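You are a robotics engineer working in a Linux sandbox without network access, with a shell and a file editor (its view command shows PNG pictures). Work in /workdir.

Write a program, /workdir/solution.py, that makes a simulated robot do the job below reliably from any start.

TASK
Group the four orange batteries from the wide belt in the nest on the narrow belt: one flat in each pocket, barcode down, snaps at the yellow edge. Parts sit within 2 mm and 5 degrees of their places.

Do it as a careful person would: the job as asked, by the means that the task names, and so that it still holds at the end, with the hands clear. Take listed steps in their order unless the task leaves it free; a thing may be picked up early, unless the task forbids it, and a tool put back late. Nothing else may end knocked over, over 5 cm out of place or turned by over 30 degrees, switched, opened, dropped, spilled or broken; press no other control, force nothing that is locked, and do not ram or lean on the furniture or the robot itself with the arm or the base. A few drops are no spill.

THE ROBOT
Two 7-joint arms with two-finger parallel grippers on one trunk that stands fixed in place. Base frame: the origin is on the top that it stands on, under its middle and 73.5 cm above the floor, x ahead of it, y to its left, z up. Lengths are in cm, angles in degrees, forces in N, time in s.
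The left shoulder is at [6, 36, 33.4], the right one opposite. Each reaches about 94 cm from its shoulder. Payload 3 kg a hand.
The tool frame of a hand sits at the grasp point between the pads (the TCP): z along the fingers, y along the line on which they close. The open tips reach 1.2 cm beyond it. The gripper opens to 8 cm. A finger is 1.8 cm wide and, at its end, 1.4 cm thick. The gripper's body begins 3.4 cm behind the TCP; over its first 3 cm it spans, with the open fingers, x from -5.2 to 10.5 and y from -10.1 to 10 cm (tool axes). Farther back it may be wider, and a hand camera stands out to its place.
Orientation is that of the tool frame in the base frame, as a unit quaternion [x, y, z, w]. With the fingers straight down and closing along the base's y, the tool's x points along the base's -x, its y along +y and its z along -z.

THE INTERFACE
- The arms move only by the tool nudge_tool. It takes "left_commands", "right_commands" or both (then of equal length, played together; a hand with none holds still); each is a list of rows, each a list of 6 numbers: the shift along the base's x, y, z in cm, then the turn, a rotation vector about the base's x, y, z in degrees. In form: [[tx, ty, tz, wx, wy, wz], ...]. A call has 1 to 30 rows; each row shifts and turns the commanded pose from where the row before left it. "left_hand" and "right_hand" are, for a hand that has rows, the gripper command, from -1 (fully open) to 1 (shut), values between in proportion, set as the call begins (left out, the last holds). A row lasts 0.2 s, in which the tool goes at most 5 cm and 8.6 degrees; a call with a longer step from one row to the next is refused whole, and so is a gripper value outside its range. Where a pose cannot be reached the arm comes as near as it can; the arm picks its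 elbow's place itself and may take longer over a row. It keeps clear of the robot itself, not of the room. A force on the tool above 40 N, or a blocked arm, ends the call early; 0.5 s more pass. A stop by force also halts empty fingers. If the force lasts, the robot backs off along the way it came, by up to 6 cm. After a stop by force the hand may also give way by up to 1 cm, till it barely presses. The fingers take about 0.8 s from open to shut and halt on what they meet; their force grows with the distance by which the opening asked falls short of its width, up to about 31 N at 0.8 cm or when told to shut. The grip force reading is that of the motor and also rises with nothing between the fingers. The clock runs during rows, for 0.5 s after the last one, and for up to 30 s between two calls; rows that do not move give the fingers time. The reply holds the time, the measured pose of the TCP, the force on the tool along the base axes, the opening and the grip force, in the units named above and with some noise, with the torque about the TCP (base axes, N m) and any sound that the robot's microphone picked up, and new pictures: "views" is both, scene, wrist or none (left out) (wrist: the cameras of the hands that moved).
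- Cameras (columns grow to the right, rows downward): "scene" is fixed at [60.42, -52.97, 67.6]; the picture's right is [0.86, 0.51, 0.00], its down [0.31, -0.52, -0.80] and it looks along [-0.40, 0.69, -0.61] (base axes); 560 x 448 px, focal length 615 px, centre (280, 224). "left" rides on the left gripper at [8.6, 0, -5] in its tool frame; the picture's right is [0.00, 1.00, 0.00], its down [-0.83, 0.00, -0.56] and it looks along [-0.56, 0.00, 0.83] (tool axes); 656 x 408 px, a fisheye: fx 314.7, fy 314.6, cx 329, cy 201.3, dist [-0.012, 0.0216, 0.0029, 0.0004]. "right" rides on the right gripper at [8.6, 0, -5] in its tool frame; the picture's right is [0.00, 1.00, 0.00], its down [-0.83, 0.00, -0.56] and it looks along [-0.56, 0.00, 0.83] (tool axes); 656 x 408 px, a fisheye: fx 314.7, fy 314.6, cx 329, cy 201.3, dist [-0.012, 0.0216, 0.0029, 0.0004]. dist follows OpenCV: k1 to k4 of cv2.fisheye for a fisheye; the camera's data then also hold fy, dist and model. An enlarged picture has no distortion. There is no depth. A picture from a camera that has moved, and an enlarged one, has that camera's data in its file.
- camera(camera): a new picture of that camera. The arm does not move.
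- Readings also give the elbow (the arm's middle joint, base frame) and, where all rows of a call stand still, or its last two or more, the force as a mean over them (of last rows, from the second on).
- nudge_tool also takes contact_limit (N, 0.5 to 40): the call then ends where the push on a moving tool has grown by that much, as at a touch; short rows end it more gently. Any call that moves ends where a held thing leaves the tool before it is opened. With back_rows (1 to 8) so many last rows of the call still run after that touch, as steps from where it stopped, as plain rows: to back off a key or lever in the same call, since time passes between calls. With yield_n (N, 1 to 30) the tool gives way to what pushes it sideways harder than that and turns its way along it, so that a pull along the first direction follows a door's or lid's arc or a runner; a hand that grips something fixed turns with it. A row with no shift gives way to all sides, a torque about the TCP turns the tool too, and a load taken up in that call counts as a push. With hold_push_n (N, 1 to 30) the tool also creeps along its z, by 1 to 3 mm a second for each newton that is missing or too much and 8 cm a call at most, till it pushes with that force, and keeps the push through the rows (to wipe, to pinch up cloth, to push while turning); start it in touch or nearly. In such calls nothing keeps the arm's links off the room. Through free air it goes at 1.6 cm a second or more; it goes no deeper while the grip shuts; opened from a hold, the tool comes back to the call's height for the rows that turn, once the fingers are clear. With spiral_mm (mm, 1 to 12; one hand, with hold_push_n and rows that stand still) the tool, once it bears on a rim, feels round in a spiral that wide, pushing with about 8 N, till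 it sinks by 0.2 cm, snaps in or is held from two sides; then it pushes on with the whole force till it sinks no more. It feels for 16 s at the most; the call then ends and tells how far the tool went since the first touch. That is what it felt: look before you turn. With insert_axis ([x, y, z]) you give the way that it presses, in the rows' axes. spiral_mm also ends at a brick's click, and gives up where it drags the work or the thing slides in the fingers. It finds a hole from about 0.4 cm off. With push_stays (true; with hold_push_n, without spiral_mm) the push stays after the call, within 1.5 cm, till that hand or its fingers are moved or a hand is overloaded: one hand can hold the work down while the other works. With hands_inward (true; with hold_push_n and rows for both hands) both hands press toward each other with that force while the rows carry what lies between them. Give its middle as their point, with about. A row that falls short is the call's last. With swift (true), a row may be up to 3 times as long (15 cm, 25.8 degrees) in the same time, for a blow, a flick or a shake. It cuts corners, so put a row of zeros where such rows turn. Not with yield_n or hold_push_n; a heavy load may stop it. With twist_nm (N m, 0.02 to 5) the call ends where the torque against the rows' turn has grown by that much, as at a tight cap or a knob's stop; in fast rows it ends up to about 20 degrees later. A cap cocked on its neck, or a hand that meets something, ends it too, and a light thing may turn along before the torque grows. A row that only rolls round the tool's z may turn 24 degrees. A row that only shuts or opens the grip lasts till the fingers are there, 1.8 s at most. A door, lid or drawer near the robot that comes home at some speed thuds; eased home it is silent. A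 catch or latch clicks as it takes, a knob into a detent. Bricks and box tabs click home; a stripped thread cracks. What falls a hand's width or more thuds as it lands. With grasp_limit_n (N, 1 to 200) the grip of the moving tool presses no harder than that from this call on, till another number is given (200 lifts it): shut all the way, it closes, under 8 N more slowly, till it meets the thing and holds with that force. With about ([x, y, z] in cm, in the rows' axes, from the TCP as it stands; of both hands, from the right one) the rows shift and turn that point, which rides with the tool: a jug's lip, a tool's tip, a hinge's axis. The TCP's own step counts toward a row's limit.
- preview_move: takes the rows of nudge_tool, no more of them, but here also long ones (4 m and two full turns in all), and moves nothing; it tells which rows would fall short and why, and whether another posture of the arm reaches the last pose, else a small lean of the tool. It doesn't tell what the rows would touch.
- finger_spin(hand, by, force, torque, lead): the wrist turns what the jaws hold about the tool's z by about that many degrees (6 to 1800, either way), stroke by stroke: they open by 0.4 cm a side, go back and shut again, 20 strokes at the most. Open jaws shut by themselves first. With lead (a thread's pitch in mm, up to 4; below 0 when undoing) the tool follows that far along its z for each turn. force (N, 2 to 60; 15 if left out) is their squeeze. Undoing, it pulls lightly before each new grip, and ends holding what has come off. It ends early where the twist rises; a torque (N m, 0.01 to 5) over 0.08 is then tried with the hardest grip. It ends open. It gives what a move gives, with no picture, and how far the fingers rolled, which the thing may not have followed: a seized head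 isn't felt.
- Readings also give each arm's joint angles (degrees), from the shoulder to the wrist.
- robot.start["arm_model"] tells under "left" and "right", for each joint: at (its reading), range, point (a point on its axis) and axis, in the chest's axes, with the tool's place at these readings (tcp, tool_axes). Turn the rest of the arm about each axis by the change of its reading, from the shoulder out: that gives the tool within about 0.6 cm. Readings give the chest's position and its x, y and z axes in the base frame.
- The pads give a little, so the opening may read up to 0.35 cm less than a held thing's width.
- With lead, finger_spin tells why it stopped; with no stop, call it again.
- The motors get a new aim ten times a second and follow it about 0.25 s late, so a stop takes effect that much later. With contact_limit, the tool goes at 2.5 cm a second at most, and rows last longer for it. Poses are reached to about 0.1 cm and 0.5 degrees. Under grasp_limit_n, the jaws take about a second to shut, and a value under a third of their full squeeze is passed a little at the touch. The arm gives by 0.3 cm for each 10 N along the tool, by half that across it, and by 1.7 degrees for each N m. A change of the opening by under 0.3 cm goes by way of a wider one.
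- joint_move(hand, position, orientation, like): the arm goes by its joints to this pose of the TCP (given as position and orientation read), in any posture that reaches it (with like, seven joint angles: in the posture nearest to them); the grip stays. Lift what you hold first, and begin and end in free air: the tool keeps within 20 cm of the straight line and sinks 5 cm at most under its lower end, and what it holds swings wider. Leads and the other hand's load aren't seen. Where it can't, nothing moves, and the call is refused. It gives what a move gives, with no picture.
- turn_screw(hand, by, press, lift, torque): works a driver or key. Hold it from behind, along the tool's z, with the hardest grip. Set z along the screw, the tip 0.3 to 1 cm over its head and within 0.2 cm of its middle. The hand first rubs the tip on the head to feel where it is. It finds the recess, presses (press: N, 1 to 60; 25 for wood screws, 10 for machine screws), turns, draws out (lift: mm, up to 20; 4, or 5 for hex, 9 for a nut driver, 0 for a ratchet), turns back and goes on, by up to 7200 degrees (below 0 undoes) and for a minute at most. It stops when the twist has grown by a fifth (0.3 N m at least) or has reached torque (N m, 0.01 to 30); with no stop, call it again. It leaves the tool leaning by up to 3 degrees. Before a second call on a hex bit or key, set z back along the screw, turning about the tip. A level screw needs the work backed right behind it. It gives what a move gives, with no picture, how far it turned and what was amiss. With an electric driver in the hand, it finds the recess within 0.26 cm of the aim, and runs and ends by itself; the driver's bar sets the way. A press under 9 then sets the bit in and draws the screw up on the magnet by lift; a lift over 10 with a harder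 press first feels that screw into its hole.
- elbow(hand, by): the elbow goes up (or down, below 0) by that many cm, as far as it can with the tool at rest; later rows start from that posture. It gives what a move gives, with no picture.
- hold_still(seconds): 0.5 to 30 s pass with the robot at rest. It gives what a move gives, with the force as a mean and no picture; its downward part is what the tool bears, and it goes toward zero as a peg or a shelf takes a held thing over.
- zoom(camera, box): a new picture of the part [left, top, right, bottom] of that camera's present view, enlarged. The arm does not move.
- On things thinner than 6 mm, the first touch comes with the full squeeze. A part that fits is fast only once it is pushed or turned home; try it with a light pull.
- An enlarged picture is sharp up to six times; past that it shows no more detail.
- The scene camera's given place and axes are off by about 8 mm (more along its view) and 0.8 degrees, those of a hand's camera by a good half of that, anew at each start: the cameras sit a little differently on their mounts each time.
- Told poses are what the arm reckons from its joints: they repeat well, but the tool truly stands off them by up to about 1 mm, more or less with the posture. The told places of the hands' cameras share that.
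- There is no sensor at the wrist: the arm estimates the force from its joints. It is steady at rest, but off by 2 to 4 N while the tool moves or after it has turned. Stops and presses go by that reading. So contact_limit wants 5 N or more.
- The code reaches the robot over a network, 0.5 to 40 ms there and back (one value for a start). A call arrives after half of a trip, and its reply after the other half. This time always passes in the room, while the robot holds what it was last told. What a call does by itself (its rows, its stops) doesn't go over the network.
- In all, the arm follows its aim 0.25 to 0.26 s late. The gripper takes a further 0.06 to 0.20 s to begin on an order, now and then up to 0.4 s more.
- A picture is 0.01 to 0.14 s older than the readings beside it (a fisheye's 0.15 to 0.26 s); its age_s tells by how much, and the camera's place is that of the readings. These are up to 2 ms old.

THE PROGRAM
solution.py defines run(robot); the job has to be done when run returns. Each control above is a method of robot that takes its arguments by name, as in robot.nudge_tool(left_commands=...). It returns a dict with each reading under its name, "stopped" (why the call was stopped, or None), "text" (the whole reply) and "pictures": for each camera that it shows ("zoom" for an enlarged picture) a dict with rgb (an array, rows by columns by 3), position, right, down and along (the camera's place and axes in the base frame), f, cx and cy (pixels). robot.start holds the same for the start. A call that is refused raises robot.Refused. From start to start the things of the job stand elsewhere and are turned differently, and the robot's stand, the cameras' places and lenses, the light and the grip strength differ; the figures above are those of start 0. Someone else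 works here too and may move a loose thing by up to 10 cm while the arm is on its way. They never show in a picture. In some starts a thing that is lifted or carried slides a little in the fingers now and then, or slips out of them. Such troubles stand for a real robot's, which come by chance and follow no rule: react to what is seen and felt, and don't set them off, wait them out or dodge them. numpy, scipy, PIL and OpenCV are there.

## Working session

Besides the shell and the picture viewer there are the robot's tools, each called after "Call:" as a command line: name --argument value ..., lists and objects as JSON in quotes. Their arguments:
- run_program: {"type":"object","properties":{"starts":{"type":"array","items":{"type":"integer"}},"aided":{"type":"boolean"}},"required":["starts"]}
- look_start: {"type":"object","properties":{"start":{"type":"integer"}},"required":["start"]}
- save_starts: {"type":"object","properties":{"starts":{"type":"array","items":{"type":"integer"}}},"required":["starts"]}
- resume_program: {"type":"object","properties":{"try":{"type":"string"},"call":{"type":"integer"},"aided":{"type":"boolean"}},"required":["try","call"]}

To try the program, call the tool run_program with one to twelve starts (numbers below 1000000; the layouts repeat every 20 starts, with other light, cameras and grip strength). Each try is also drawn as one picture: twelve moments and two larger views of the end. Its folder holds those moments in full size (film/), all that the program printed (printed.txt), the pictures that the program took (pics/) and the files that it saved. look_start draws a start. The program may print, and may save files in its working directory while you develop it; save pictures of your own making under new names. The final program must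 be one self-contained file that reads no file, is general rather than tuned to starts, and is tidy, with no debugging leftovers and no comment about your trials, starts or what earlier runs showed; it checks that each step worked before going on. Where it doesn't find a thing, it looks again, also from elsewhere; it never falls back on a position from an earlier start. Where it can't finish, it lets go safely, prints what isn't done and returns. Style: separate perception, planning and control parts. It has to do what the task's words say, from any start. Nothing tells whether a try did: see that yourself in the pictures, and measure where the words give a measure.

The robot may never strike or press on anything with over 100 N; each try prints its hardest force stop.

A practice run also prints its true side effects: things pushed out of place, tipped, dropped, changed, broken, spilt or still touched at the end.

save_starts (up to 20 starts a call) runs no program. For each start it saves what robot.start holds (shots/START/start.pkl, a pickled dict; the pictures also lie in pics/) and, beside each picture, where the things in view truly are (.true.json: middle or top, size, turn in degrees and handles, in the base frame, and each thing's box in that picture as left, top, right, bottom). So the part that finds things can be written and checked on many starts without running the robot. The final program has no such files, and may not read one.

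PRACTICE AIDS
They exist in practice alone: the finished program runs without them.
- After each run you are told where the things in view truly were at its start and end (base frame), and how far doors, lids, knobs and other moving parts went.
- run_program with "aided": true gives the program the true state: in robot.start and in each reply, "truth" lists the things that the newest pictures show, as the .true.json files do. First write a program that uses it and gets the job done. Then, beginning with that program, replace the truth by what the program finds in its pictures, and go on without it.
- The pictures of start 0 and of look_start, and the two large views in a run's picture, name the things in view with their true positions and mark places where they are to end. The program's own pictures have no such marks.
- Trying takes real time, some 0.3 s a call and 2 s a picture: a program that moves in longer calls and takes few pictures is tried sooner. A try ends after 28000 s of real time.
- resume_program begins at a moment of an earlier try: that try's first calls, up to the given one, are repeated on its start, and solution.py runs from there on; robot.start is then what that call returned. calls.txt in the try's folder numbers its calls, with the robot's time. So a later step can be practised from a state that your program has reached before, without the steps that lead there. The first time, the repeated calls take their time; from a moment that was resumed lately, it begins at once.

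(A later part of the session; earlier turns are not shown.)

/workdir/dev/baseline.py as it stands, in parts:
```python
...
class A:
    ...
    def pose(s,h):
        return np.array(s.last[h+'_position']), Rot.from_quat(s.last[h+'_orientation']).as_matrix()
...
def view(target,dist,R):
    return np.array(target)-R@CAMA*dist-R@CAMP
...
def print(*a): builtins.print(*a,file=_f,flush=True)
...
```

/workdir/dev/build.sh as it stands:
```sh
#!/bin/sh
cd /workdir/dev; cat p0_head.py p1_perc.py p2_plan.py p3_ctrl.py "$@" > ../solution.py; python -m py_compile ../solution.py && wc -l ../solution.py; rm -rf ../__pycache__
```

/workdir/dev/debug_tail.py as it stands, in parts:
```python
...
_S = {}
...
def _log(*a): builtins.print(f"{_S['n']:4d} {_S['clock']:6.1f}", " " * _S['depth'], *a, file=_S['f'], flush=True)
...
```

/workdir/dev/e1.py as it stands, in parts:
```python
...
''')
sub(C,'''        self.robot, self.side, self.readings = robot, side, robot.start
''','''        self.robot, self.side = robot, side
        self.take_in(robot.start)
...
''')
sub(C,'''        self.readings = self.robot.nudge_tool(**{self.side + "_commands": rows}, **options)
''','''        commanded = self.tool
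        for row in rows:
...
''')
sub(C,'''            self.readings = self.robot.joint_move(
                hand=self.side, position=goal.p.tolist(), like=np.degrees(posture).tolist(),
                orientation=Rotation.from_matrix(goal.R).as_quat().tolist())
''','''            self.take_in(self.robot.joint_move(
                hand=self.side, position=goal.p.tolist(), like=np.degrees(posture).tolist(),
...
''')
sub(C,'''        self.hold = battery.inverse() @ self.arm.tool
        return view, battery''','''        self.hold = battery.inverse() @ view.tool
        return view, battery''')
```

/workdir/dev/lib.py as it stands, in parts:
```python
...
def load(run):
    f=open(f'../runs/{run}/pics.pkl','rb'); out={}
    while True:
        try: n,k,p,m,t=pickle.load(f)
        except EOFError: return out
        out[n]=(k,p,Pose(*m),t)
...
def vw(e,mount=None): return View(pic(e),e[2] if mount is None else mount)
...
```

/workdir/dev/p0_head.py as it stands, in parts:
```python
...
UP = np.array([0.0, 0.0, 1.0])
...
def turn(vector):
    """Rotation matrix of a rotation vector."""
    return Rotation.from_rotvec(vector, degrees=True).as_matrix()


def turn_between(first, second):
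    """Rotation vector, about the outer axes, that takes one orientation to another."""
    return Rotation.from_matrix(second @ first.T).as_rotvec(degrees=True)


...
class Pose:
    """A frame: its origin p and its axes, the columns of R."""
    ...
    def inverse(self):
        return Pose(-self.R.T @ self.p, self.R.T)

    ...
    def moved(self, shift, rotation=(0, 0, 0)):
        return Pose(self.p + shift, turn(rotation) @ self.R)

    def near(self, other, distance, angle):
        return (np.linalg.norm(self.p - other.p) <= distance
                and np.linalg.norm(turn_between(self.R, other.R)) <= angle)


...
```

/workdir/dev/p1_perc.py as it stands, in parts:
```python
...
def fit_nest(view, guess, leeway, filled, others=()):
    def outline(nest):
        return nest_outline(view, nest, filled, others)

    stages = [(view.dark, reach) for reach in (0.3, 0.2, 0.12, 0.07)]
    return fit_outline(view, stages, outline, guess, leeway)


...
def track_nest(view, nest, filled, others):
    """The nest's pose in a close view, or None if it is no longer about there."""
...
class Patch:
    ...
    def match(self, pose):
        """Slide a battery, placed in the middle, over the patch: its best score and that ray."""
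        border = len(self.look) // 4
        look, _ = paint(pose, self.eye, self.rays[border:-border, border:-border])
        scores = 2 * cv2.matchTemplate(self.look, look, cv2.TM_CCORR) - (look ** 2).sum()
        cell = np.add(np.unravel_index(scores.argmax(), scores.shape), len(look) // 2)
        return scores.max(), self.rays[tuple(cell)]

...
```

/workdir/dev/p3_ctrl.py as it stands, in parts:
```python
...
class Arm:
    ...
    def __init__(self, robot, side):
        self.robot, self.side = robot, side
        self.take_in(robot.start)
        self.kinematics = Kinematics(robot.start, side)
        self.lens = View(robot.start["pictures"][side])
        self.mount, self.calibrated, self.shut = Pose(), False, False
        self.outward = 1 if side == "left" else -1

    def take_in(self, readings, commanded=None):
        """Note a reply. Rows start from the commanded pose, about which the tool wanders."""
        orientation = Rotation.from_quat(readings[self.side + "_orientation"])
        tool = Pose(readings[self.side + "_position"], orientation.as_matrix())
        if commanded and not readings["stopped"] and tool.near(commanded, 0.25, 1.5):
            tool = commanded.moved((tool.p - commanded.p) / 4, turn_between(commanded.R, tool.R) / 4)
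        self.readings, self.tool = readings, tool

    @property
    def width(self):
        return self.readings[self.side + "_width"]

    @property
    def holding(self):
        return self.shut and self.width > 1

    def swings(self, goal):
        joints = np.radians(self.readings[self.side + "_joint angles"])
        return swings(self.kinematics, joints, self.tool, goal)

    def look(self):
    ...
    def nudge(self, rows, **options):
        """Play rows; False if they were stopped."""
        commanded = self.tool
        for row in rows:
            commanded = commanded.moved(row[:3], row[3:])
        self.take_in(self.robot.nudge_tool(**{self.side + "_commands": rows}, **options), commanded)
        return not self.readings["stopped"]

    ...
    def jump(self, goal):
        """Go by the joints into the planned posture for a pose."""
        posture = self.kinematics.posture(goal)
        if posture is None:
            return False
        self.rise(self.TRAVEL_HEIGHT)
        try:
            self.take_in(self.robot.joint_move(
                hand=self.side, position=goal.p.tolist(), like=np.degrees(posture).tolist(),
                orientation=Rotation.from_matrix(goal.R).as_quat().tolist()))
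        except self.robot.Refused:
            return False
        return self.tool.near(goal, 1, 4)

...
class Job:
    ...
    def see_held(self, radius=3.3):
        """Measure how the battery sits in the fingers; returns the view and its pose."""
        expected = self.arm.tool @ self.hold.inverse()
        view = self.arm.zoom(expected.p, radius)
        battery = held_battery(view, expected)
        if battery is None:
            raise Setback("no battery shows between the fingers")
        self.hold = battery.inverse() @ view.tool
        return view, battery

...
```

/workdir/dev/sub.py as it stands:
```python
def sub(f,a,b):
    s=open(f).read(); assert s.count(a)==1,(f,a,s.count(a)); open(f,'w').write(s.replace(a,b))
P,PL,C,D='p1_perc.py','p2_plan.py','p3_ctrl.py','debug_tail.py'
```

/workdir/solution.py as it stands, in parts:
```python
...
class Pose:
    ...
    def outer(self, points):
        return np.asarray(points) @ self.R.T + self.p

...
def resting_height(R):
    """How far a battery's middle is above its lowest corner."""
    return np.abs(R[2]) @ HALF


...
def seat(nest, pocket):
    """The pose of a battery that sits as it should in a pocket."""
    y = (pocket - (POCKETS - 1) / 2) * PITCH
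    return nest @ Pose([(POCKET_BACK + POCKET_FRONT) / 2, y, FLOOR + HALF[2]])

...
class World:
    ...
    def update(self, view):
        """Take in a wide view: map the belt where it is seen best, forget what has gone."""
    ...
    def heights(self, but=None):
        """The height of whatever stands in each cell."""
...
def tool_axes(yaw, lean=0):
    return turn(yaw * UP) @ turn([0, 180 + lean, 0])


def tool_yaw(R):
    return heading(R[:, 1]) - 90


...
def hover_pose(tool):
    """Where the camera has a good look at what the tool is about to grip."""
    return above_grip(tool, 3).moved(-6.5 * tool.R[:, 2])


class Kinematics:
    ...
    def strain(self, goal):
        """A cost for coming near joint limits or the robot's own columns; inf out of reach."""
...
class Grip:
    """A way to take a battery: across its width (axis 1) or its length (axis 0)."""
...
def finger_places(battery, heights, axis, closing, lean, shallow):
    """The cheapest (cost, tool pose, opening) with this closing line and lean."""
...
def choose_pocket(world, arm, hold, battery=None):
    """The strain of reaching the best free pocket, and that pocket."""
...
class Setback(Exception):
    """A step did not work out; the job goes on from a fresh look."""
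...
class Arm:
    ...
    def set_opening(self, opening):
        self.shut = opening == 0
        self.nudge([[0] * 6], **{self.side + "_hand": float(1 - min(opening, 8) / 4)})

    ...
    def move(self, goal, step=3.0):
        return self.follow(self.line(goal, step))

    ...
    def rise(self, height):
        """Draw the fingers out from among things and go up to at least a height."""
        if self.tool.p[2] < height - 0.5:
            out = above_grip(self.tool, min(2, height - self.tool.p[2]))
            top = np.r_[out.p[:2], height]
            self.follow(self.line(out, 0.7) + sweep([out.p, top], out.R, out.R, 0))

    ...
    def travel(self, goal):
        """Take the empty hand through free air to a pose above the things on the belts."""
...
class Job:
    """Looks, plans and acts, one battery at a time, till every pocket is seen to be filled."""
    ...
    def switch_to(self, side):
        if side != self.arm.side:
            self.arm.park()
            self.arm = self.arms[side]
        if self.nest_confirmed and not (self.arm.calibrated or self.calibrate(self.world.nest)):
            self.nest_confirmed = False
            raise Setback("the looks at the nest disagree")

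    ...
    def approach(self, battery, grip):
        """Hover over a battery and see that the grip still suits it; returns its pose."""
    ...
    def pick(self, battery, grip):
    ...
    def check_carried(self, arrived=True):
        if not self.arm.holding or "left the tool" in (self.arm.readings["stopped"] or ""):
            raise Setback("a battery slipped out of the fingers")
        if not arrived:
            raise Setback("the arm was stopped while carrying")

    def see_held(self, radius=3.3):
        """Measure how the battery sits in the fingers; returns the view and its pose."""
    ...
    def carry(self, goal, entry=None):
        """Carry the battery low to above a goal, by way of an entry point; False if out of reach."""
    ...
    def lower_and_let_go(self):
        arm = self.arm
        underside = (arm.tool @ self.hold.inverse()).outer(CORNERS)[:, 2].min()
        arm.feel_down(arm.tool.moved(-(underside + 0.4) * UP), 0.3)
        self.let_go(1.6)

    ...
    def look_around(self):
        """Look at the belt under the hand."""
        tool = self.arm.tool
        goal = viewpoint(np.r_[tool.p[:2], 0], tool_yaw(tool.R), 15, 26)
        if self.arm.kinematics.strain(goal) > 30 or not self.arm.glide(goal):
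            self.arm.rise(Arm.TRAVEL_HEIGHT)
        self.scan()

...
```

```bash
cd /workdir/dev; cat > e2.py <<'EOF'
from sub import *
sub(C,'''        self.robot, self.side = robot, side
        self.take_in(robot.start)
''','''        self.robot, self.side, self.readings = robot, side, robot.start
''')
sub(C,'''    def take_in(self, readings, commanded=None):
        """Note a reply. Rows start from the commanded pose, about which the tool wanders."""
        orientation = Rotation.from_quat(readings[self.side + "_orientation"])
        tool = Pose(readings[self.side + "_position"], orientation.as_matrix())
        if commanded and not readings["stopped"] and tool.near(commanded, 0.25, 1.5):
            tool = commanded.moved((tool.p - commanded.p) / 4, turn_between(commanded.R, tool.R) / 4)
        self.readings, self.tool = readings, tool
''','''    @property
    def tool(self):
        orientation = Rotation.from_quat(self.readings[self.side + "_orientation"])
        return Pose(self.readings[self.side + "_position"], orientation.as_matrix())
''')
sub(C,'''        commanded = self.tool
        for row in rows:
            commanded = commanded.moved(row[:3], row[3:])
        self.take_in(self.robot.nudge_tool(**{self.side + "_commands": rows}, **options), commanded)
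''','''        self.readings = self.robot.nudge_tool(**{self.side + "_commands": rows}, **options)
''')
sub(C,'''            self.take_in(self.robot.joint_move(
                hand=self.side, position=goal.p.tolist(), like=np.degrees(posture).tolist(),
                orientation=Rotation.from_matrix(goal.R).as_quat().tolist()))
''','''            self.readings = self.robot.joint_move(
                hand=self.side, position=goal.p.tolist(), like=np.degrees(posture).tolist(),
                orientation=Rotation.from_matrix(goal.R).as_quat().tolist())
''')
sub(C,'''        self.hold = battery.inverse() @ view.tool
''','''        self.hold = battery.inverse() @ self.arm.tool
''')
EOF
python e2.py; cat > t_drift.py <<'EOF'
from lib import *
import re,sys
for run in sys.argv[1:]:
    L=load(run); ls=open(f'../runs/{run}/mylog.txt').read().split('\n'); nest=None; print(run)
    for l in ls:
        m=re.match(r'\s*(\d+).*track_nest.*-> <\[(.*?)\] yaw (\S+)',l)
        if m: nest=Pose(np.array(m[2].split(),float),turn(float(m[3])*UP)); last=f"{m[1]} {nest.p[:2]}"
        if m and show_next: print('   then',last); 
        if m or nest is None: show_next=False
        m=re.match(r'\s*(\d+).*nudge . (\d+) .*miss (\[.*?\]) w (\S+) F (\[.*?\]) stopped',l)
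        if m: desc=m[3]+m[5]
        m=re.match(r'\s*(\d+).*HELD 3.3.*err \[(.*?)\]',l)
        if m and np.abs(np.array(m[2].split(),float)).max()<.5:
            v=vw(L[int(m[1])]); s=fit_nest(v,nest,(1,1,.02,.05,.05,.01),range(4)); print('  before',last,'down',s.pose.p[:2],round(s.quality,2),'err',m[2],desc,end=''); show_next=True
EOF
python t_drift.py 013_start35 013_start45 012_start25
```

```text
013_start35
  before 55 [63.87  9.55] down [63.84  9.54] 0.53 err -0.11 -0.   -0.01 [-0.01 -0.    0.47][0.8, 1.3, 0.6]   then 62 [63.86  9.51]
  before 86 [63.77  9.5 ] down [63.77  9.52] 0.7 err -0.09  0.06  0.02 [0.09 0.04 0.54][1.8, -1.1, 0.9]   then 94 [63.76  9.63]
  before 114 [63.75  9.59] down [63.75  9.61] 0.87 err -0.08 -0.02  0.02 [-0.01 -0.01  0.49][-0.1, 0.7, 0.2]   then 121 [63.74  9.68]
  before 145 [63.75  9.66] down [63.71  9.69] 0.57 err -0.13  0.06  0.01 [ 0.09 -0.02  0.47][1.2, -0.4, 1.8]   then 153 [63.73  9.71]
013_start45
  before 54 [ 63.95 -10.52] down [ 63.94 -10.52] 0.53 err -0.01 -0.05  0.01 [0.08 0.02 0.55][-1.1, 0.5, 1.4]   then 61 [ 63.99 -10.5 ]
  before 81 [ 63.89 -10.51] down [ 63.86 -10.51] 0.8 err -0.04 -0.03  0.08 [-0.   -0.06  0.58][0.7, 1.4, 1.7]   then 90 [ 63.97 -10.52]
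  before 110 [ 63.87 -10.49] down [ 63.87 -10.49] 0.83 err -0.06 -0.04  0.04 [-0.01 -0.01  0.53][-0.5, -1.2, -0.6]   then 119 [ 63.97 -10.45]
  before 143 [ 63.91 -10.48] down [ 63.93 -10.51] 0.43 err -0.01 -0.07  0.04 [ 0.03 -0.03  0.56][-1.4, 1.6, 1.3]   then 151 [ 63.98 -10.39]
012_start25
  before 61 [ 63.73 -10.4 ] down [ 63.69 -10.4 ] 0.63 err  0.03 -0.05 -0.   [ 0.08 -0.01  0.56][0.6, -0.6, -0.1]   then 70 [ 63.78 -10.42]
  before 103 [ 63.71 -10.4 ] down [ 63.72 -10.41] 0.73 err -0.02 -0.05  0.02 [ 0.   -0.04  0.5 ][0.1, 0.8, 0.6]   then 112 [ 63.79 -10.33]
  before 135 [ 63.71 -10.37] down [ 63.71 -10.35] 0.83 err -0.04  0.07  0.02 [0.04 0.04 0.52][-0.3, -0.5, 2.0]   then 144 [ 63.71 -10.28]
  before 164 [ 63.76 -10.3 ] down [ 63.79 -10.31] 0.53 err -0.06 -0.04 -0.02 [ 0.03 -0.04  0.45][0.1, 0.3, -0.6]   then 171 [ 63.72 -10.27]
```

```bash
cd /workdir; ls shots | tr '\n' ' '; ls shots/0 shots/0/pics; python - <<'EOF'
import json,glob
for s in range(20):
    pts=set()
    for f in glob.glob(f'/workdir/shots/{s}/pics/*.true.json'):
        t=json.load(open(f)); t=t if isinstance(t,list) else t.get('things',t)
        for b in t:
            if 'rechargeable' in b['name']: pts.add(tuple(b['centre'][:2]))
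            if 'nest' in b['name']: n=b['centre'][:2]
    print(s,n,sorted(pts))
EOF
```

```text
0 1 10 11 12 13 14 15 16 17 18 19 2 3 4 5 6 7 8 9 shots/0:
pics
start.pkl

shots/0/pics:
000_left.json
000_left.png
000_left.true.json
000_right.json
000_right.png
000_right.true.json
000_scene.json
000_scene.png
000_scene.true.jsonTraceback (most recent call last):
  File "<stdin>", line 9, in <module>
NameError: name 'n' is not defined
```

```bash
cd /workdir/dev; cat > scen.py <<'EOF'
"""usage: python scen.py LAYOUT=scenario ...  -> builds solution.py with a test harness that first messes things up"""
import json,glob,sys,os
keys={}
for a in sys.argv[1:]:
    s,name=a.split('='); pts=set()
    for f in glob.glob(f'/workdir/shots/{int(s)%20}/pics/*.true.json'):
        t=json.load(open(f)); t=t if isinstance(t,list) else t.get('things',t)
        pts|={tuple(b['centre'][:2]) for b in t if 'rechargeable' in b['name']}
    keys[name+'#'+s]=sorted(pts)
open('/tmp/scen_keys.py','w').write(f'\n_KEYS = {keys}\n')
os.system('./build.sh debug_tail.py /tmp/scen_keys.py scen_tail.py')
EOF
cat > scen_tail.py <<'EOF'
# name: (filled before, kind, offset in the seat's frame, rotation)
_SCEN = dict(
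    between=(0, 'drop', (0, 2.1, 1.2), (0, 0, 0)),
    sideprop=(1, 'drop', (0, 0.7, 1.2), (0, 0, 0)),
    endprop=(2, 'drop', (-1.0, 0, 1.2), (0, 0, 0)),
    frontprop=(3, 'drop', (0.6, 0, 1.2), (0, 0, 0)),
    askew=(0, 'drop', (0, 0.5, 1.5), (0, 0, 40)),
    askew3=(3, 'drop', (0, 0.2, 2.2), (0, 0, 25)),
    backward=(1, 'drop', (0.1, 0, 0.9), (0, 0, 180)),
    stacked=(2, 'drop', (0, -3.5, 2.2), (0, 0, 10)),
    leaning=(1, 'drop', (0, -1.8, 2.2), (0, 0, 0)),
    behind=(1, 'drop', (-3.8, 0, 2.2), (0, 0, 0)),
    behind2=(2, 'drop', (-5.5, 0, 2.2), (0, 0, 0)),
    ondark=(0, 'drop', (-16, 0, 2.2), (0, 0, 30)),
    onside=(0, 'roll', 1, None), flipped=(0, 'roll', 2, None),
    shove=(2, 'shove', None, None))
_insert, _take_next = Job.insert, Job.take_next
def _messy_insert(self):
    n, kind, offset, rotation = _S['scen']; world, arm = self.world, self.arm
    if kind != 'drop' or len(world.filled) != n: return _insert(self)
    _, pocket = choose_pocket(world, arm.kinematics, self.hold)
    inward = np.sign(pocket - np.mean(list(world.filled))) if world.filled else np.sign(1.5 - pocket)
    goal = seat(world.nest, pocket) @ Pose(np.multiply(offset, [1, inward or 1, 1]), turn(rotation)) @ self.hold
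    if not self.carry(goal): return _insert(self)
    self.see_held(); arm.move(goal, 0.5); self.check_carried(); _S['scen'] = (0, None, 0, 0); _log("SCENARIO DONE")
    arm.set_opening(3.3); arm.shut = True; arm.rise(7); arm.set_opening(0)
    raise Setback("TEST drop")
def _messy_next(self):
    n, kind, count, _ = _S['scen']; world = self.world
    if kind == 'roll' and len(world.filled) == n:
        best = None
        for b in world.loose:
            if _S.get('rolled') is not None and np.linalg.norm(b.p - _S['rolled']) > 5: continue
            for side, arm in self.arms.items():
                for sign in (1, -1):
                    c, tool, opening = finger_places(b, world.heights(b), 0, sign * b.R[:, 0], 42, False); hold = b.inverse() @ tool
                    R = tool_axes(tool_yaw(tool.R), -22) @ hold.R.T; goal = Pose([*b.p[:2], resting_height(R)], R) @ hold
                    c += 1000 * R[2, 2] + sum(arm.kinematics.strain(x) for x in (tool, hover_pose(tool), goal))
                    if best is None or c < best[0]: best = c, b, Grip(side, 0, hold, opening, False, ()), goal
        _, b, grip, goal = best; self.switch_to(grip.side); self.pick(self.approach(b, grip), grip); self.carry(goal); self.lower_and_let_go()
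        _S['rolled'] = b.p; _S['scen'] = (n, kind if count > 1 else None, count - 1, 0); _log("SCENARIO roll"); self.look_around(); return True
    if kind == 'shove' and len(world.filled) == n:
        arm = self.arm; p = world.nest.outer([0.8, 10.8 * arm.outward, 1.6]); goal = Pose(p, tool_axes(0))
        arm.travel(goal.moved(6 * UP)); arm.set_opening(0.5); arm.move(goal, 1); arm.move(goal.moved([0, -3.5 * arm.outward, 0]), 0.5); arm.move(arm.tool.moved([0, arm.outward, 0])); arm.rise(11)
        _S['scen'] = (0, None, 0, 0); _log("SCENARIO shove")
    return _take_next(self)
Job.insert, Job.take_next = _messy_insert, _messy_next
_run2 = run
def run(robot):
    here = np.array([b['centre'][:2] for b in robot.start['truth'] if 'rechargeable' in b['name']])
    name = min(_KEYS, key=lambda k: np.linalg.norm(here[:, None] - np.array(_KEYS[k])[None], axis=-1).min(1).sum())
    print("scenario", name); _clear = dict(scen=_SCEN[name.split('#')[0]]); init = Job.__init__
    def with_scen(self, r): init(self, r); _S.update(_clear)
    Job.__init__ = with_scen; _run2(robot)
EOF
python scen.py 0=between 1=sideprop 3=endprop 4=frontprop 5=askew 6=backward 7=stacked 8=leaning
```

```text
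1627 ../solution.py
```

Call:
run_program --starts '[0,1,3,4,5,6,7,8]' --aided true

```text
start 0: the program ran to its end; ended at 224 s after 190 calls; force stops 0; side effects: none; picture: runs/014_start0/film.png
truly, at the start (base frame, cm): rechargeable battery middle [28.6, 4.2, 0.9], turned -166.0 degrees; rechargeable battery middle [20.5, 14.2, 0.9], turned -152.0 degrees; rechargeable battery middle [26.0, -4.2, 0.9], turned -147.0 degrees; rechargeable battery middle [26.9, 11.3, 0.9], turned -24.0 degrees; block battery middle [39.5, 33.1, 0.9], turned 35.0 degrees; block battery middle [61.3, -9.6, 0.9], turned 90.0 degrees; block battery middle [61.1, -12.4, 0.9], turned 90.0 degrees; block battery middle [61.3, -6.8, 0.9], turned 91.0 degrees; block battery middle [61.2, -4.0, 0.9], turned 90.0 degrees; block battery middle [37.7, 24.0, 0.9], turned 114.0 degrees; block battery middle [38.9, 21.5, 0.9], turned 115.0 degrees; block battery middle [39.9, 18.8, 0.9], turned 113.0 degrees; block battery middle [61.5, -19.6, 0.9], turned 90.0 degrees; block battery middle [61.3, 26.9, 0.9], turned 90.0 degrees; block battery middle [40.0, 40.4, 0.9], turned 72.0 degrees; block battery middle [61.0, 34.3, 0.9], turned 91.0 degrees
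truly, at the end (base frame, cm): rechargeable battery middle [53.8, 1.7, 2.0], turned 90.0 degrees; rechargeable battery middle [53.8, -2.5, 2.0], turned 90.0 degrees; rechargeable battery middle [53.8, 5.9, 2.0], turned 90.0 degrees; rechargeable battery middle [53.8, -6.8, 2.0], turned 90.0 degrees; block battery middle [61.0, 42.7, 0.9], turned 91.0 degrees; block battery middle [60.7, 50.3, 0.9], turned 89.0 degrees; block battery middle [61.1, 39.9, 0.9], turned 92.0 degrees; block battery middle [60.8, 53.1, 0.9], turned 88.0 degrees; block battery middle [61.1, 37.1, 0.9], turned 90.0 degrees; block battery middle [60.8, 55.9, 0.9], turned 88.0 degrees; block battery middle [61.0, 34.3, 0.9], turned 91.0 degrees; block battery middle [40.8, 45.3, 0.9], turned 80.0 degrees; block battery middle [40.0, 40.4, 0.9], turned 72.0 degrees; block battery middle [43.8, 59.3, 0.9], turned 95.0 degrees; block battery middle [61.2, -28.0, 0.9], turned 89.0 degrees; block battery middle [61.3, 26.9, 0.9], turned 90.0 degrees
scenario between#0
Setback: TEST drop.
Setback: a battery lies otherwise than before.
Done: all four batteries are seated in the nest.

start 1: the program ran to its end; ended at 264 s after 230 calls; force stops 0; side effects: none; picture: runs/014_start1/film.png
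truly, at the start (base frame, cm): rechargeable battery middle [36.8, 1.1, 0.9], turned 146.0 degrees; rechargeable battery middle [36.8, -20.4, 0.9], turned -101.0 degrees; rechargeable battery middle [31.1, 13.8, 0.9], turned 15.0 degrees; rechargeable battery middle [40.2, 12.7, 0.9], turned -30.0 degrees; block battery middle [51.2, 26.4, 0.9], turned 114.0 degrees; block battery middle [49.9, 28.9, 0.9], turned 113.0 degrees; block battery middle [48.9, 31.5, 0.9], turned 115.0 degrees; block battery middle [47.7, 34.0, 0.9], turned 114.0 degrees; block battery middle [71.3, 31.3, 0.9], turned 91.0 degrees; block battery middle [71.4, 28.5, 0.9], turned 91.0 degrees; block battery middle [71.2, 34.1, 0.9], turned 91.0 degrees; block battery middle [47.1, 19.8, 0.9], turned 93.0 degrees; block battery middle [49.5, 43.1, 0.9], turned 35.0 degrees; block battery middle [71.3, 36.9, 0.9], turned 90.0 degrees; block battery middle [71.2, 21.6, 0.9], turned 91.0 degrees; block battery middle [47.2, 17.0, 0.9], turned 93.0 degrees
truly, at the end (base frame, cm): rechargeable battery middle [63.8, 16.0, 2.0], turned 90.0 degrees; rechargeable battery middle [63.8, 11.8, 2.0], turned 90.0 degrees; rechargeable battery middle [63.8, 3.3, 2.0], turned 90.0 degrees; rechargeable battery middle [63.8, 7.5, 2.0], turned 90.0 degrees; block battery middle [49.5, 43.1, 0.9], turned 35.0 degrees; block battery middle [50.0, 50.4, 0.9], turned 72.0 degrees; block battery middle [47.7, 34.0, 0.9], turned 114.0 degrees; block battery middle [71.0, 44.3, 0.9], turned 91.0 degrees; block battery middle [48.9, 31.5, 0.9], turned 115.0 degrees; block battery middle [71.3, 36.9, 0.9], turned 90.0 degrees; block battery middle [49.9, 28.9, 0.9], turned 113.0 degrees; block battery middle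 [71.2, 34.1, 0.9], turned 91.0 degrees; block battery middle [51.2, 26.4, 0.9], turned 114.0 degrees; block battery middle [71.3, 31.3, 0.9], turned 91.0 degrees; block battery middle [44.7, -26.7, 0.9], turned 90.0 degrees; block battery middle [71.4, 28.5, 0.9], turned 91.0 degrees
scenario sideprop#1
Setback: a battery is no longer where it was.
Setback: TEST drop.
Done: all four batteries are seated in the nest.

start 3: the program ran to its end; ended at 1107 s after 954 calls; force stops 0; side effects: none; picture: runs/014_start3/film.png
truly, at the start (base frame, cm): rechargeable battery middle [33.1, -10.3, 0.9], turned -120.0 degrees; rechargeable battery middle [34.0, 28.0, 0.9], turned -111.0 degrees; rechargeable battery middle [33.9, 20.2, 0.9], turned -58.0 degrees; rechargeable battery middle [25.7, 26.1, 0.9], turned 84.0 degrees; block battery middle [66.3, 0.4, 0.9], turned 90.0 degrees; block battery middle [66.3, 3.2, 0.9], turned 91.0 degrees; block battery middle [66.1, -2.4, 0.9], turned 90.0 degrees; block battery middle [66.2, 6.0, 0.9], turned 90.0 degrees; block battery middle [66.5, -9.6, 0.9], turned 90.0 degrees; grouping nest middle [58.8, 9.5, 0.9], turned 90.0 degrees; block battery middle [66.4, 13.2, 0.9], turned 91.0 degrees; block battery middle [66.4, -12.4, 0.9], turned 90.0 degrees; block battery middle [66.2, 16.0, 0.9], turned 91.0 degrees; block battery middle [66.5, -15.2, 0.9], turned 90.0 degrees; block battery middle [66.3, 18.8, 0.9], turned 92.0 degrees; block battery middle [66.2, -18.0, 0.9], turned 89.0 degrees
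truly, at the end (base frame, cm): rechargeable battery middle [58.8, 15.9, 2.0], turned 90.0 degrees; rechargeable battery middle [58.8, 7.4, 2.0], turned 90.0 degrees; rechargeable battery middle [58.8, 3.2, 2.0], turned 90.0 degrees; rechargeable battery middle [58.8, 11.6, 2.0], turned 90.0 degrees; block battery middle [66.0, 44.3, 0.9], turned 91.0 degrees; block battery middle [66.1, 47.1, 0.9], turned 90.0 degrees; block battery middle [66.0, 49.9, 0.9], turned 92.0 degrees; block battery middle [66.0, 52.7, 0.9], turned 91.0 degrees; block battery middle [44.5, 43.1, 0.9], turned 35.0 degrees; block battery middle [45.0, 50.4, 0.9], turned 72.0 degrees; block battery middle [66.3, 36.9, 0.9], turned 90.0 degrees; block battery middle [66.2, 34.1, 0.9], turned 91.0 degrees; block battery middle [66.3, 31.3, 0.9], turned 91.0 degrees; block battery middle [42.7, 34.0, 0.9], turned 114.0 degrees; block battery middle [43.9, 31.5, 0.9], turned 115.0 degrees; block battery middle [66.4, 28.5, 0.9], turned 91.0 degrees
scenario endprop#3
Setback: a battery slipped out of the fingers.
Setback: a battery lies otherwise than before.
Setback: a battery slipped out of the fingers.
Setback: a battery slipped out of the fingers.
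Setback: TEST drop.
Setback: a battery lies otherwise than before.
Setback: a battery lies otherwise than before.
Setback: a battery lies otherwise than before.
Setback: a battery lies otherwise than before.
Setback: the fingers were stopped on their way down.
Setback: the fingers were stopped on their way down.
Setback: the fingers have no room beside a battery.
Setback: the fingers were stopped on their way down.
Setback: the fingers were stopped on their way down.
Setback: the fingers have no room beside a battery.
Done: all four batteries are seated in the nest.

start 4: the program ran to its end; ended at 238 s after 216 calls; force stops 0; side effects: none; picture: runs/014_start4/film.png
truly, at the start (base frame, cm): rechargeable battery middle [28.3, -18.9, 0.9], turned -47.0 degrees; rechargeable battery middle [26.1, 17.6, 0.9], turned -5.0 degrees; rechargeable battery middle [34.3, -5.6, 0.9], turned -173.0 degrees; rechargeable battery middle [25.3, -0.9, 0.9], turned 77.0 degrees; block battery middle [61.2, -28.0, 0.9], turned 89.0 degrees; block battery middle [61.5, -25.2, 0.9], turned 90.0 degrees; block battery middle [61.4, -22.4, 0.9], turned 90.0 degrees; block battery middle [61.3, 21.3, 0.9], turned 91.0 degrees; block battery middle [61.5, -19.6, 0.9], turned 90.0 degrees; block battery middle [61.2, 24.1, 0.9], turned 91.0 degrees; block battery middle [61.4, 18.5, 0.9], turned 91.0 degrees; block battery middle [61.3, 26.9, 0.9], turned 90.0 degrees; block battery middle [61.2, 11.6, 0.9], turned 91.0 degrees; block battery middle [61.3, 8.8, 0.9], turned 92.0 degrees; block battery middle [61.0, 34.3, 0.9], turned 91.0 degrees; block battery middle [61.1, -12.4, 0.9], turned 90.0 degrees
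truly, at the end (base frame, cm): rechargeable battery middle [53.8, -2.5, 2.0], turned 90.0 degrees; rechargeable battery middle [53.8, -6.8, 2.0], turned 91.0 degrees; rechargeable battery middle [53.8, 5.9, 2.0], turned 90.0 degrees; rechargeable battery middle [53.8, 1.7, 2.0], turned 90.0 degrees; block battery middle [61.0, 34.3, 0.9], turned 91.0 degrees; block battery middle [40.0, 40.4, 0.9], turned 72.0 degrees; block battery middle [61.2, -28.0, 0.9], turned 89.0 degrees; block battery middle [61.3, 26.9, 0.9], turned 90.0 degrees; block battery middle [39.5, 33.1, 0.9], turned 35.0 degrees; block battery middle [61.5, -25.2, 0.9], turned 90.0 degrees; block battery middle [61.2, 24.1, 0.9], turned 91.0 degrees; block battery middle [34.7, -36.7, 0.9], turned 90.0 degrees; block battery middle [61.4, -22.4, 0.9], turned 90.0 degrees; block battery middle [34.8, -33.9, 0.9], turned 90.0 degrees; block battery middle [61.3, 21.3, 0.9], turned 91.0 degrees; block battery middle [34.8, -31.1, 0.9], turned 90.0 degrees
scenario frontprop#4
Setback: a battery is no longer where it was.
Setback: TEST drop.
Done: all four batteries are seated in the nest.

start 5: the program ran to its end; ended at 226 s after 189 calls; force stops 0; side effects: none; picture: runs/014_start5/film.png
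truly, at the start (base frame, cm): rechargeable battery middle [31.9, -30.4, 0.9], turned 18.0 degrees; rechargeable battery middle [37.0, -19.7, 0.9], turned -77.0 degrees; rechargeable battery middle [39.9, -10.7, 0.9], turned -161.0 degrees; rechargeable battery middle [38.7, 21.4, 0.9], turned 163.0 degrees; block battery middle [49.9, 8.9, 0.9], turned 113.0 degrees; block battery middle [51.2, 6.4, 0.9], turned 114.0 degrees; block battery middle [48.9, 11.5, 0.9], turned 115.0 degrees; block battery middle [47.7, 14.0, 0.9], turned 114.0 degrees; block battery middle [44.8, -41.1, 0.9], turned 90.0 degrees; block battery middle [44.7, -38.3, 0.9], turned 90.0 degrees; block battery middle [44.8, -43.9, 0.9], turned 90.0 degrees; block battery middle [44.7, -46.7, 0.9], turned 90.0 degrees; block battery middle [47.0, -31.3, 0.9], turned 84.0 degrees; block battery middle [47.1, -0.2, 0.9], turned 93.0 degrees; block battery middle [49.5, 23.1, 0.9], turned 35.0 degrees; block battery middle [47.3, -28.6, 0.9], turned 85.0 degrees
truly, at the end (base frame, cm): rechargeable battery middle [63.7, -12.4, 2.0], turned 90.0 degrees; rechargeable battery middle [63.8, -8.2, 2.0], turned 90.0 degrees; rechargeable battery middle [63.8, -4.0, 2.0], turned 90.0 degrees; rechargeable battery middle [63.8, -16.7, 2.0], turned 90.0 degrees; block battery middle [46.5, 41.7, 0.9], turned 125.0 degrees; block battery middle [44.7, -46.7, 0.9], turned 90.0 degrees; block battery middle [44.8, -43.9, 0.9], turned 90.0 degrees; block battery middle [50.8, 35.4, 0.9], turned 80.0 degrees; block battery middle [44.8, -41.1, 0.9], turned 90.0 degrees; block battery middle [44.7, -38.3, 0.9], turned 90.0 degrees; block battery middle [70.8, 43.1, 0.9], turned 88.0 degrees; block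 battery middle [70.7, 40.3, 0.9], turned 89.0 degrees; block battery middle [50.0, 30.4, 0.9], turned 72.0 degrees; block battery middle [71.2, -38.0, 0.9], turned 89.0 degrees; block battery middle [47.0, -31.3, 0.9], turned 84.0 degrees; block battery middle [71.5, -35.2, 0.9], turned 90.0 degrees
scenario askew#5
Setback: TEST drop.
Done: all four batteries are seated in the nest.

start 6: the program ran to its end; ended at 265 s after 226 calls; force stops 0; side effects: none; picture: runs/014_start6/film.png
truly, at the start (base frame, cm): rechargeable battery middle [39.7, 5.3, 0.9], turned 163.0 degrees; rechargeable battery middle [37.4, -14.5, 0.9], turned -67.0 degrees; rechargeable battery middle [41.2, -3.2, 0.9], turned 10.0 degrees; rechargeable battery middle [36.2, 23.4, 0.9], turned 69.0 degrees; block battery middle [71.2, -23.0, 0.9], turned 89.0 degrees; block battery middle [51.2, 21.4, 0.9], turned 114.0 degrees; block battery middle [71.5, -20.2, 0.9], turned 90.0 degrees; block battery middle [49.9, 23.8, 0.9], turned 113.0 degrees; block battery middle [48.9, 26.5, 0.9], turned 115.0 degrees; block battery middle [71.4, -17.4, 0.9], turned 90.0 degrees; block battery middle [47.1, 14.8, 0.9], turned 93.0 degrees; block battery middle [47.7, 29.0, 0.9], turned 114.0 degrees; block battery middle [47.2, 12.0, 0.9], turned 93.0 degrees; block battery middle [71.5, -14.6, 0.9], turned 90.0 degrees; block battery middle [47.2, 9.2, 0.9], turned 93.0 degrees; block battery middle [44.8, -28.9, 0.9], turned 90.0 degrees
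truly, at the end (base frame, cm): rechargeable battery middle [63.8, 6.6, 2.0], turned 90.0 degrees; rechargeable battery middle [63.8, -1.9, 2.0], turned 90.0 degrees; rechargeable battery middle [63.8, 10.8, 2.0], turned 90.0 degrees; rechargeable battery middle [63.8, 2.4, 2.0], turned 90.0 degrees; block battery middle [71.0, 39.3, 0.9], turned 91.0 degrees; block battery middle [44.7, -31.7, 0.9], turned 90.0 degrees; block battery middle [47.7, 29.0, 0.9], turned 114.0 degrees; block battery middle [44.8, -28.9, 0.9], turned 90.0 degrees; block battery middle [71.3, 31.9, 0.9], turned 90.0 degrees; block battery middle [48.9, 26.5, 0.9], turned 115.0 degrees; block battery middle [71.2, 29.1, 0.9], turned 91.0 degrees; block battery middle [44.8, -26.1, 0.9], turned 90.0 degrees; block battery middle [49.9, 23.8, 0.9], turned 113.0 degrees; block battery middle [71.3, 26.3, 0.9], turned 91.0 degrees; block battery middle [51.2, 21.4, 0.9], turned 114.0 degrees; block battery middle [44.7, -23.3, 0.9], turned 90.0 degrees
scenario backward#6
Setback: TEST drop.
Setback: a battery lies otherwise than before.
Setback: the fingers have no room beside a battery.
Done: all four batteries are seated in the nest.

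start 7: the program ran to its end; ended at 255 s after 230 calls; force stops 0; side effects: none; picture: runs/014_start7/film.png
truly, at the start (base frame, cm): rechargeable battery middle [40.3, -2.3, 0.9], turned 130.0 degrees; rechargeable battery middle [34.4, -24.3, 0.9], turned 100.0 degrees; rechargeable battery middle [36.3, 22.7, 0.9], turned -16.0 degrees; rechargeable battery middle [33.6, 9.9, 0.9], turned 44.0 degrees; block battery middle [49.5, 38.1, 0.9], turned 35.0 degrees; block battery middle [47.7, 29.0, 0.9], turned 114.0 degrees; block battery middle [48.9, 26.5, 0.9], turned 115.0 degrees; block battery middle [49.9, 23.8, 0.9], turned 113.0 degrees; block battery middle [71.3, 31.9, 0.9], turned 90.0 degrees; block battery middle [71.2, 29.1, 0.9], turned 91.0 degrees; block battery middle [71.4, -17.4, 0.9], turned 90.0 degrees; block battery middle [71.0, 39.3, 0.9], turned 91.0 degrees; block battery middle [71.5, -20.2, 0.9], turned 90.0 degrees; block battery middle [51.2, 21.4, 0.9], turned 114.0 degrees; block battery middle [71.5, -14.6, 0.9], turned 90.0 degrees; block battery middle [71.2, -23.0, 0.9], turned 89.0 degrees
truly, at the end (base frame, cm): rechargeable battery middle [63.8, 10.9, 2.0], turned 90.0 degrees; rechargeable battery middle [63.8, 6.7, 2.0], turned 90.0 degrees; rechargeable battery middle [63.9, -1.8, 2.0], turned 90.0 degrees; rechargeable battery middle [63.8, 2.5, 2.0], turned 90.0 degrees; block battery middle [50.0, 45.4, 0.9], turned 72.0 degrees; block battery middle [50.8, 50.3, 0.9], turned 80.0 degrees; block battery middle [49.5, 38.1, 0.9], turned 35.0 degrees; block battery middle [71.0, 47.7, 0.9], turned 91.0 degrees; block battery middle [71.1, 44.9, 0.9], turned 92.0 degrees;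 block battery middle [71.1, 42.1, 0.9], turned 90.0 degrees; block battery middle [71.0, 39.3, 0.9], turned 91.0 degrees; block battery middle [70.7, 55.3, 0.9], turned 89.0 degrees; block battery middle [44.7, -31.7, 0.9], turned 90.0 degrees; block battery middle [70.8, 58.1, 0.9], turned 88.0 degrees; block battery middle [47.7, 29.0, 0.9], turned 114.0 degrees; block battery middle [44.8, -28.9, 0.9], turned 90.0 degrees
scenario stacked#7
Setback: a battery is no longer where it was.
Setback: TEST drop.
Done: all four batteries are seated in the nest.

start 8: the program ran to its end; ended at 255 s after 222 calls; force stops 0; side effects: none; picture: runs/014_start8/film.png
truly, at the start (base frame, cm): rechargeable battery middle [38.1, -15.5, 0.9], turned 16.0 degrees; rechargeable battery middle [37.9, 8.7, 0.9], turned 65.0 degrees; rechargeable battery middle [32.1, -4.2, 0.9], turned 134.0 degrees; rechargeable battery middle [39.4, 24.6, 0.9], turned 73.0 degrees; block battery middle [47.7, 29.0, 0.9], turned 114.0 degrees; block battery middle [48.9, 26.5, 0.9], turned 115.0 degrees; block battery middle [49.5, 38.1, 0.9], turned 35.0 degrees; block battery middle [49.9, 23.8, 0.9], turned 113.0 degrees; block battery middle [51.2, 21.4, 0.9], turned 114.0 degrees; block battery middle [47.0, -16.4, 0.9], turned 84.0 degrees; block battery middle [47.3, -13.6, 0.9], turned 85.0 degrees; block battery middle [47.5, -10.8, 0.9], turned 84.0 degrees; block battery middle [47.9, -8.0, 0.9], turned 84.0 degrees; block battery middle [50.0, 45.4, 0.9], turned 72.0 degrees; block battery middle [71.4, -17.4, 0.9], turned 90.0 degrees; block battery middle [71.5, -14.6, 0.9], turned 90.0 degrees
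truly, at the end (base frame, cm): rechargeable battery middle [63.9, 2.6, 2.0], turned 90.0 degrees; rechargeable battery middle [63.8, 11.0, 2.0], turned 90.0 degrees; rechargeable battery middle [63.8, 6.8, 2.0], turned 90.0 degrees; rechargeable battery middle [63.8, -1.6, 2.0], turned 90.0 degrees; block battery middle [50.0, 45.4, 0.9], turned 72.0 degrees; block battery middle [50.8, 50.3, 0.9], turned 80.0 degrees; block battery middle [49.5, 38.1, 0.9], turned 35.0 degrees; block battery middle [46.5, 56.7, 0.9], turned 125.0 degrees; block battery middle [71.1, 42.1, 0.9], turned 90.0 degrees; block battery middle [71.0, 39.3, 0.9], turned 91.0 degrees; block battery middle [44.7, -31.7, 0.9], turned 90.0 degrees; block battery middle [47.7, 29.0, 0.9], turned 114.0 degrees; block battery middle [71.3, 31.9, 0.9], turned 90.0 degrees; block battery middle [44.8, -28.9, 0.9], turned 90.0 degrees; block battery middle [48.9, 26.5, 0.9], turned 115.0 degrees; block battery middle [71.2, 29.1, 0.9], turned 91.0 degrees
scenario leaning#8
Setback: a battery is no longer where it was.
Setback: TEST drop.
Done: all four batteries are seated in the nest.
```

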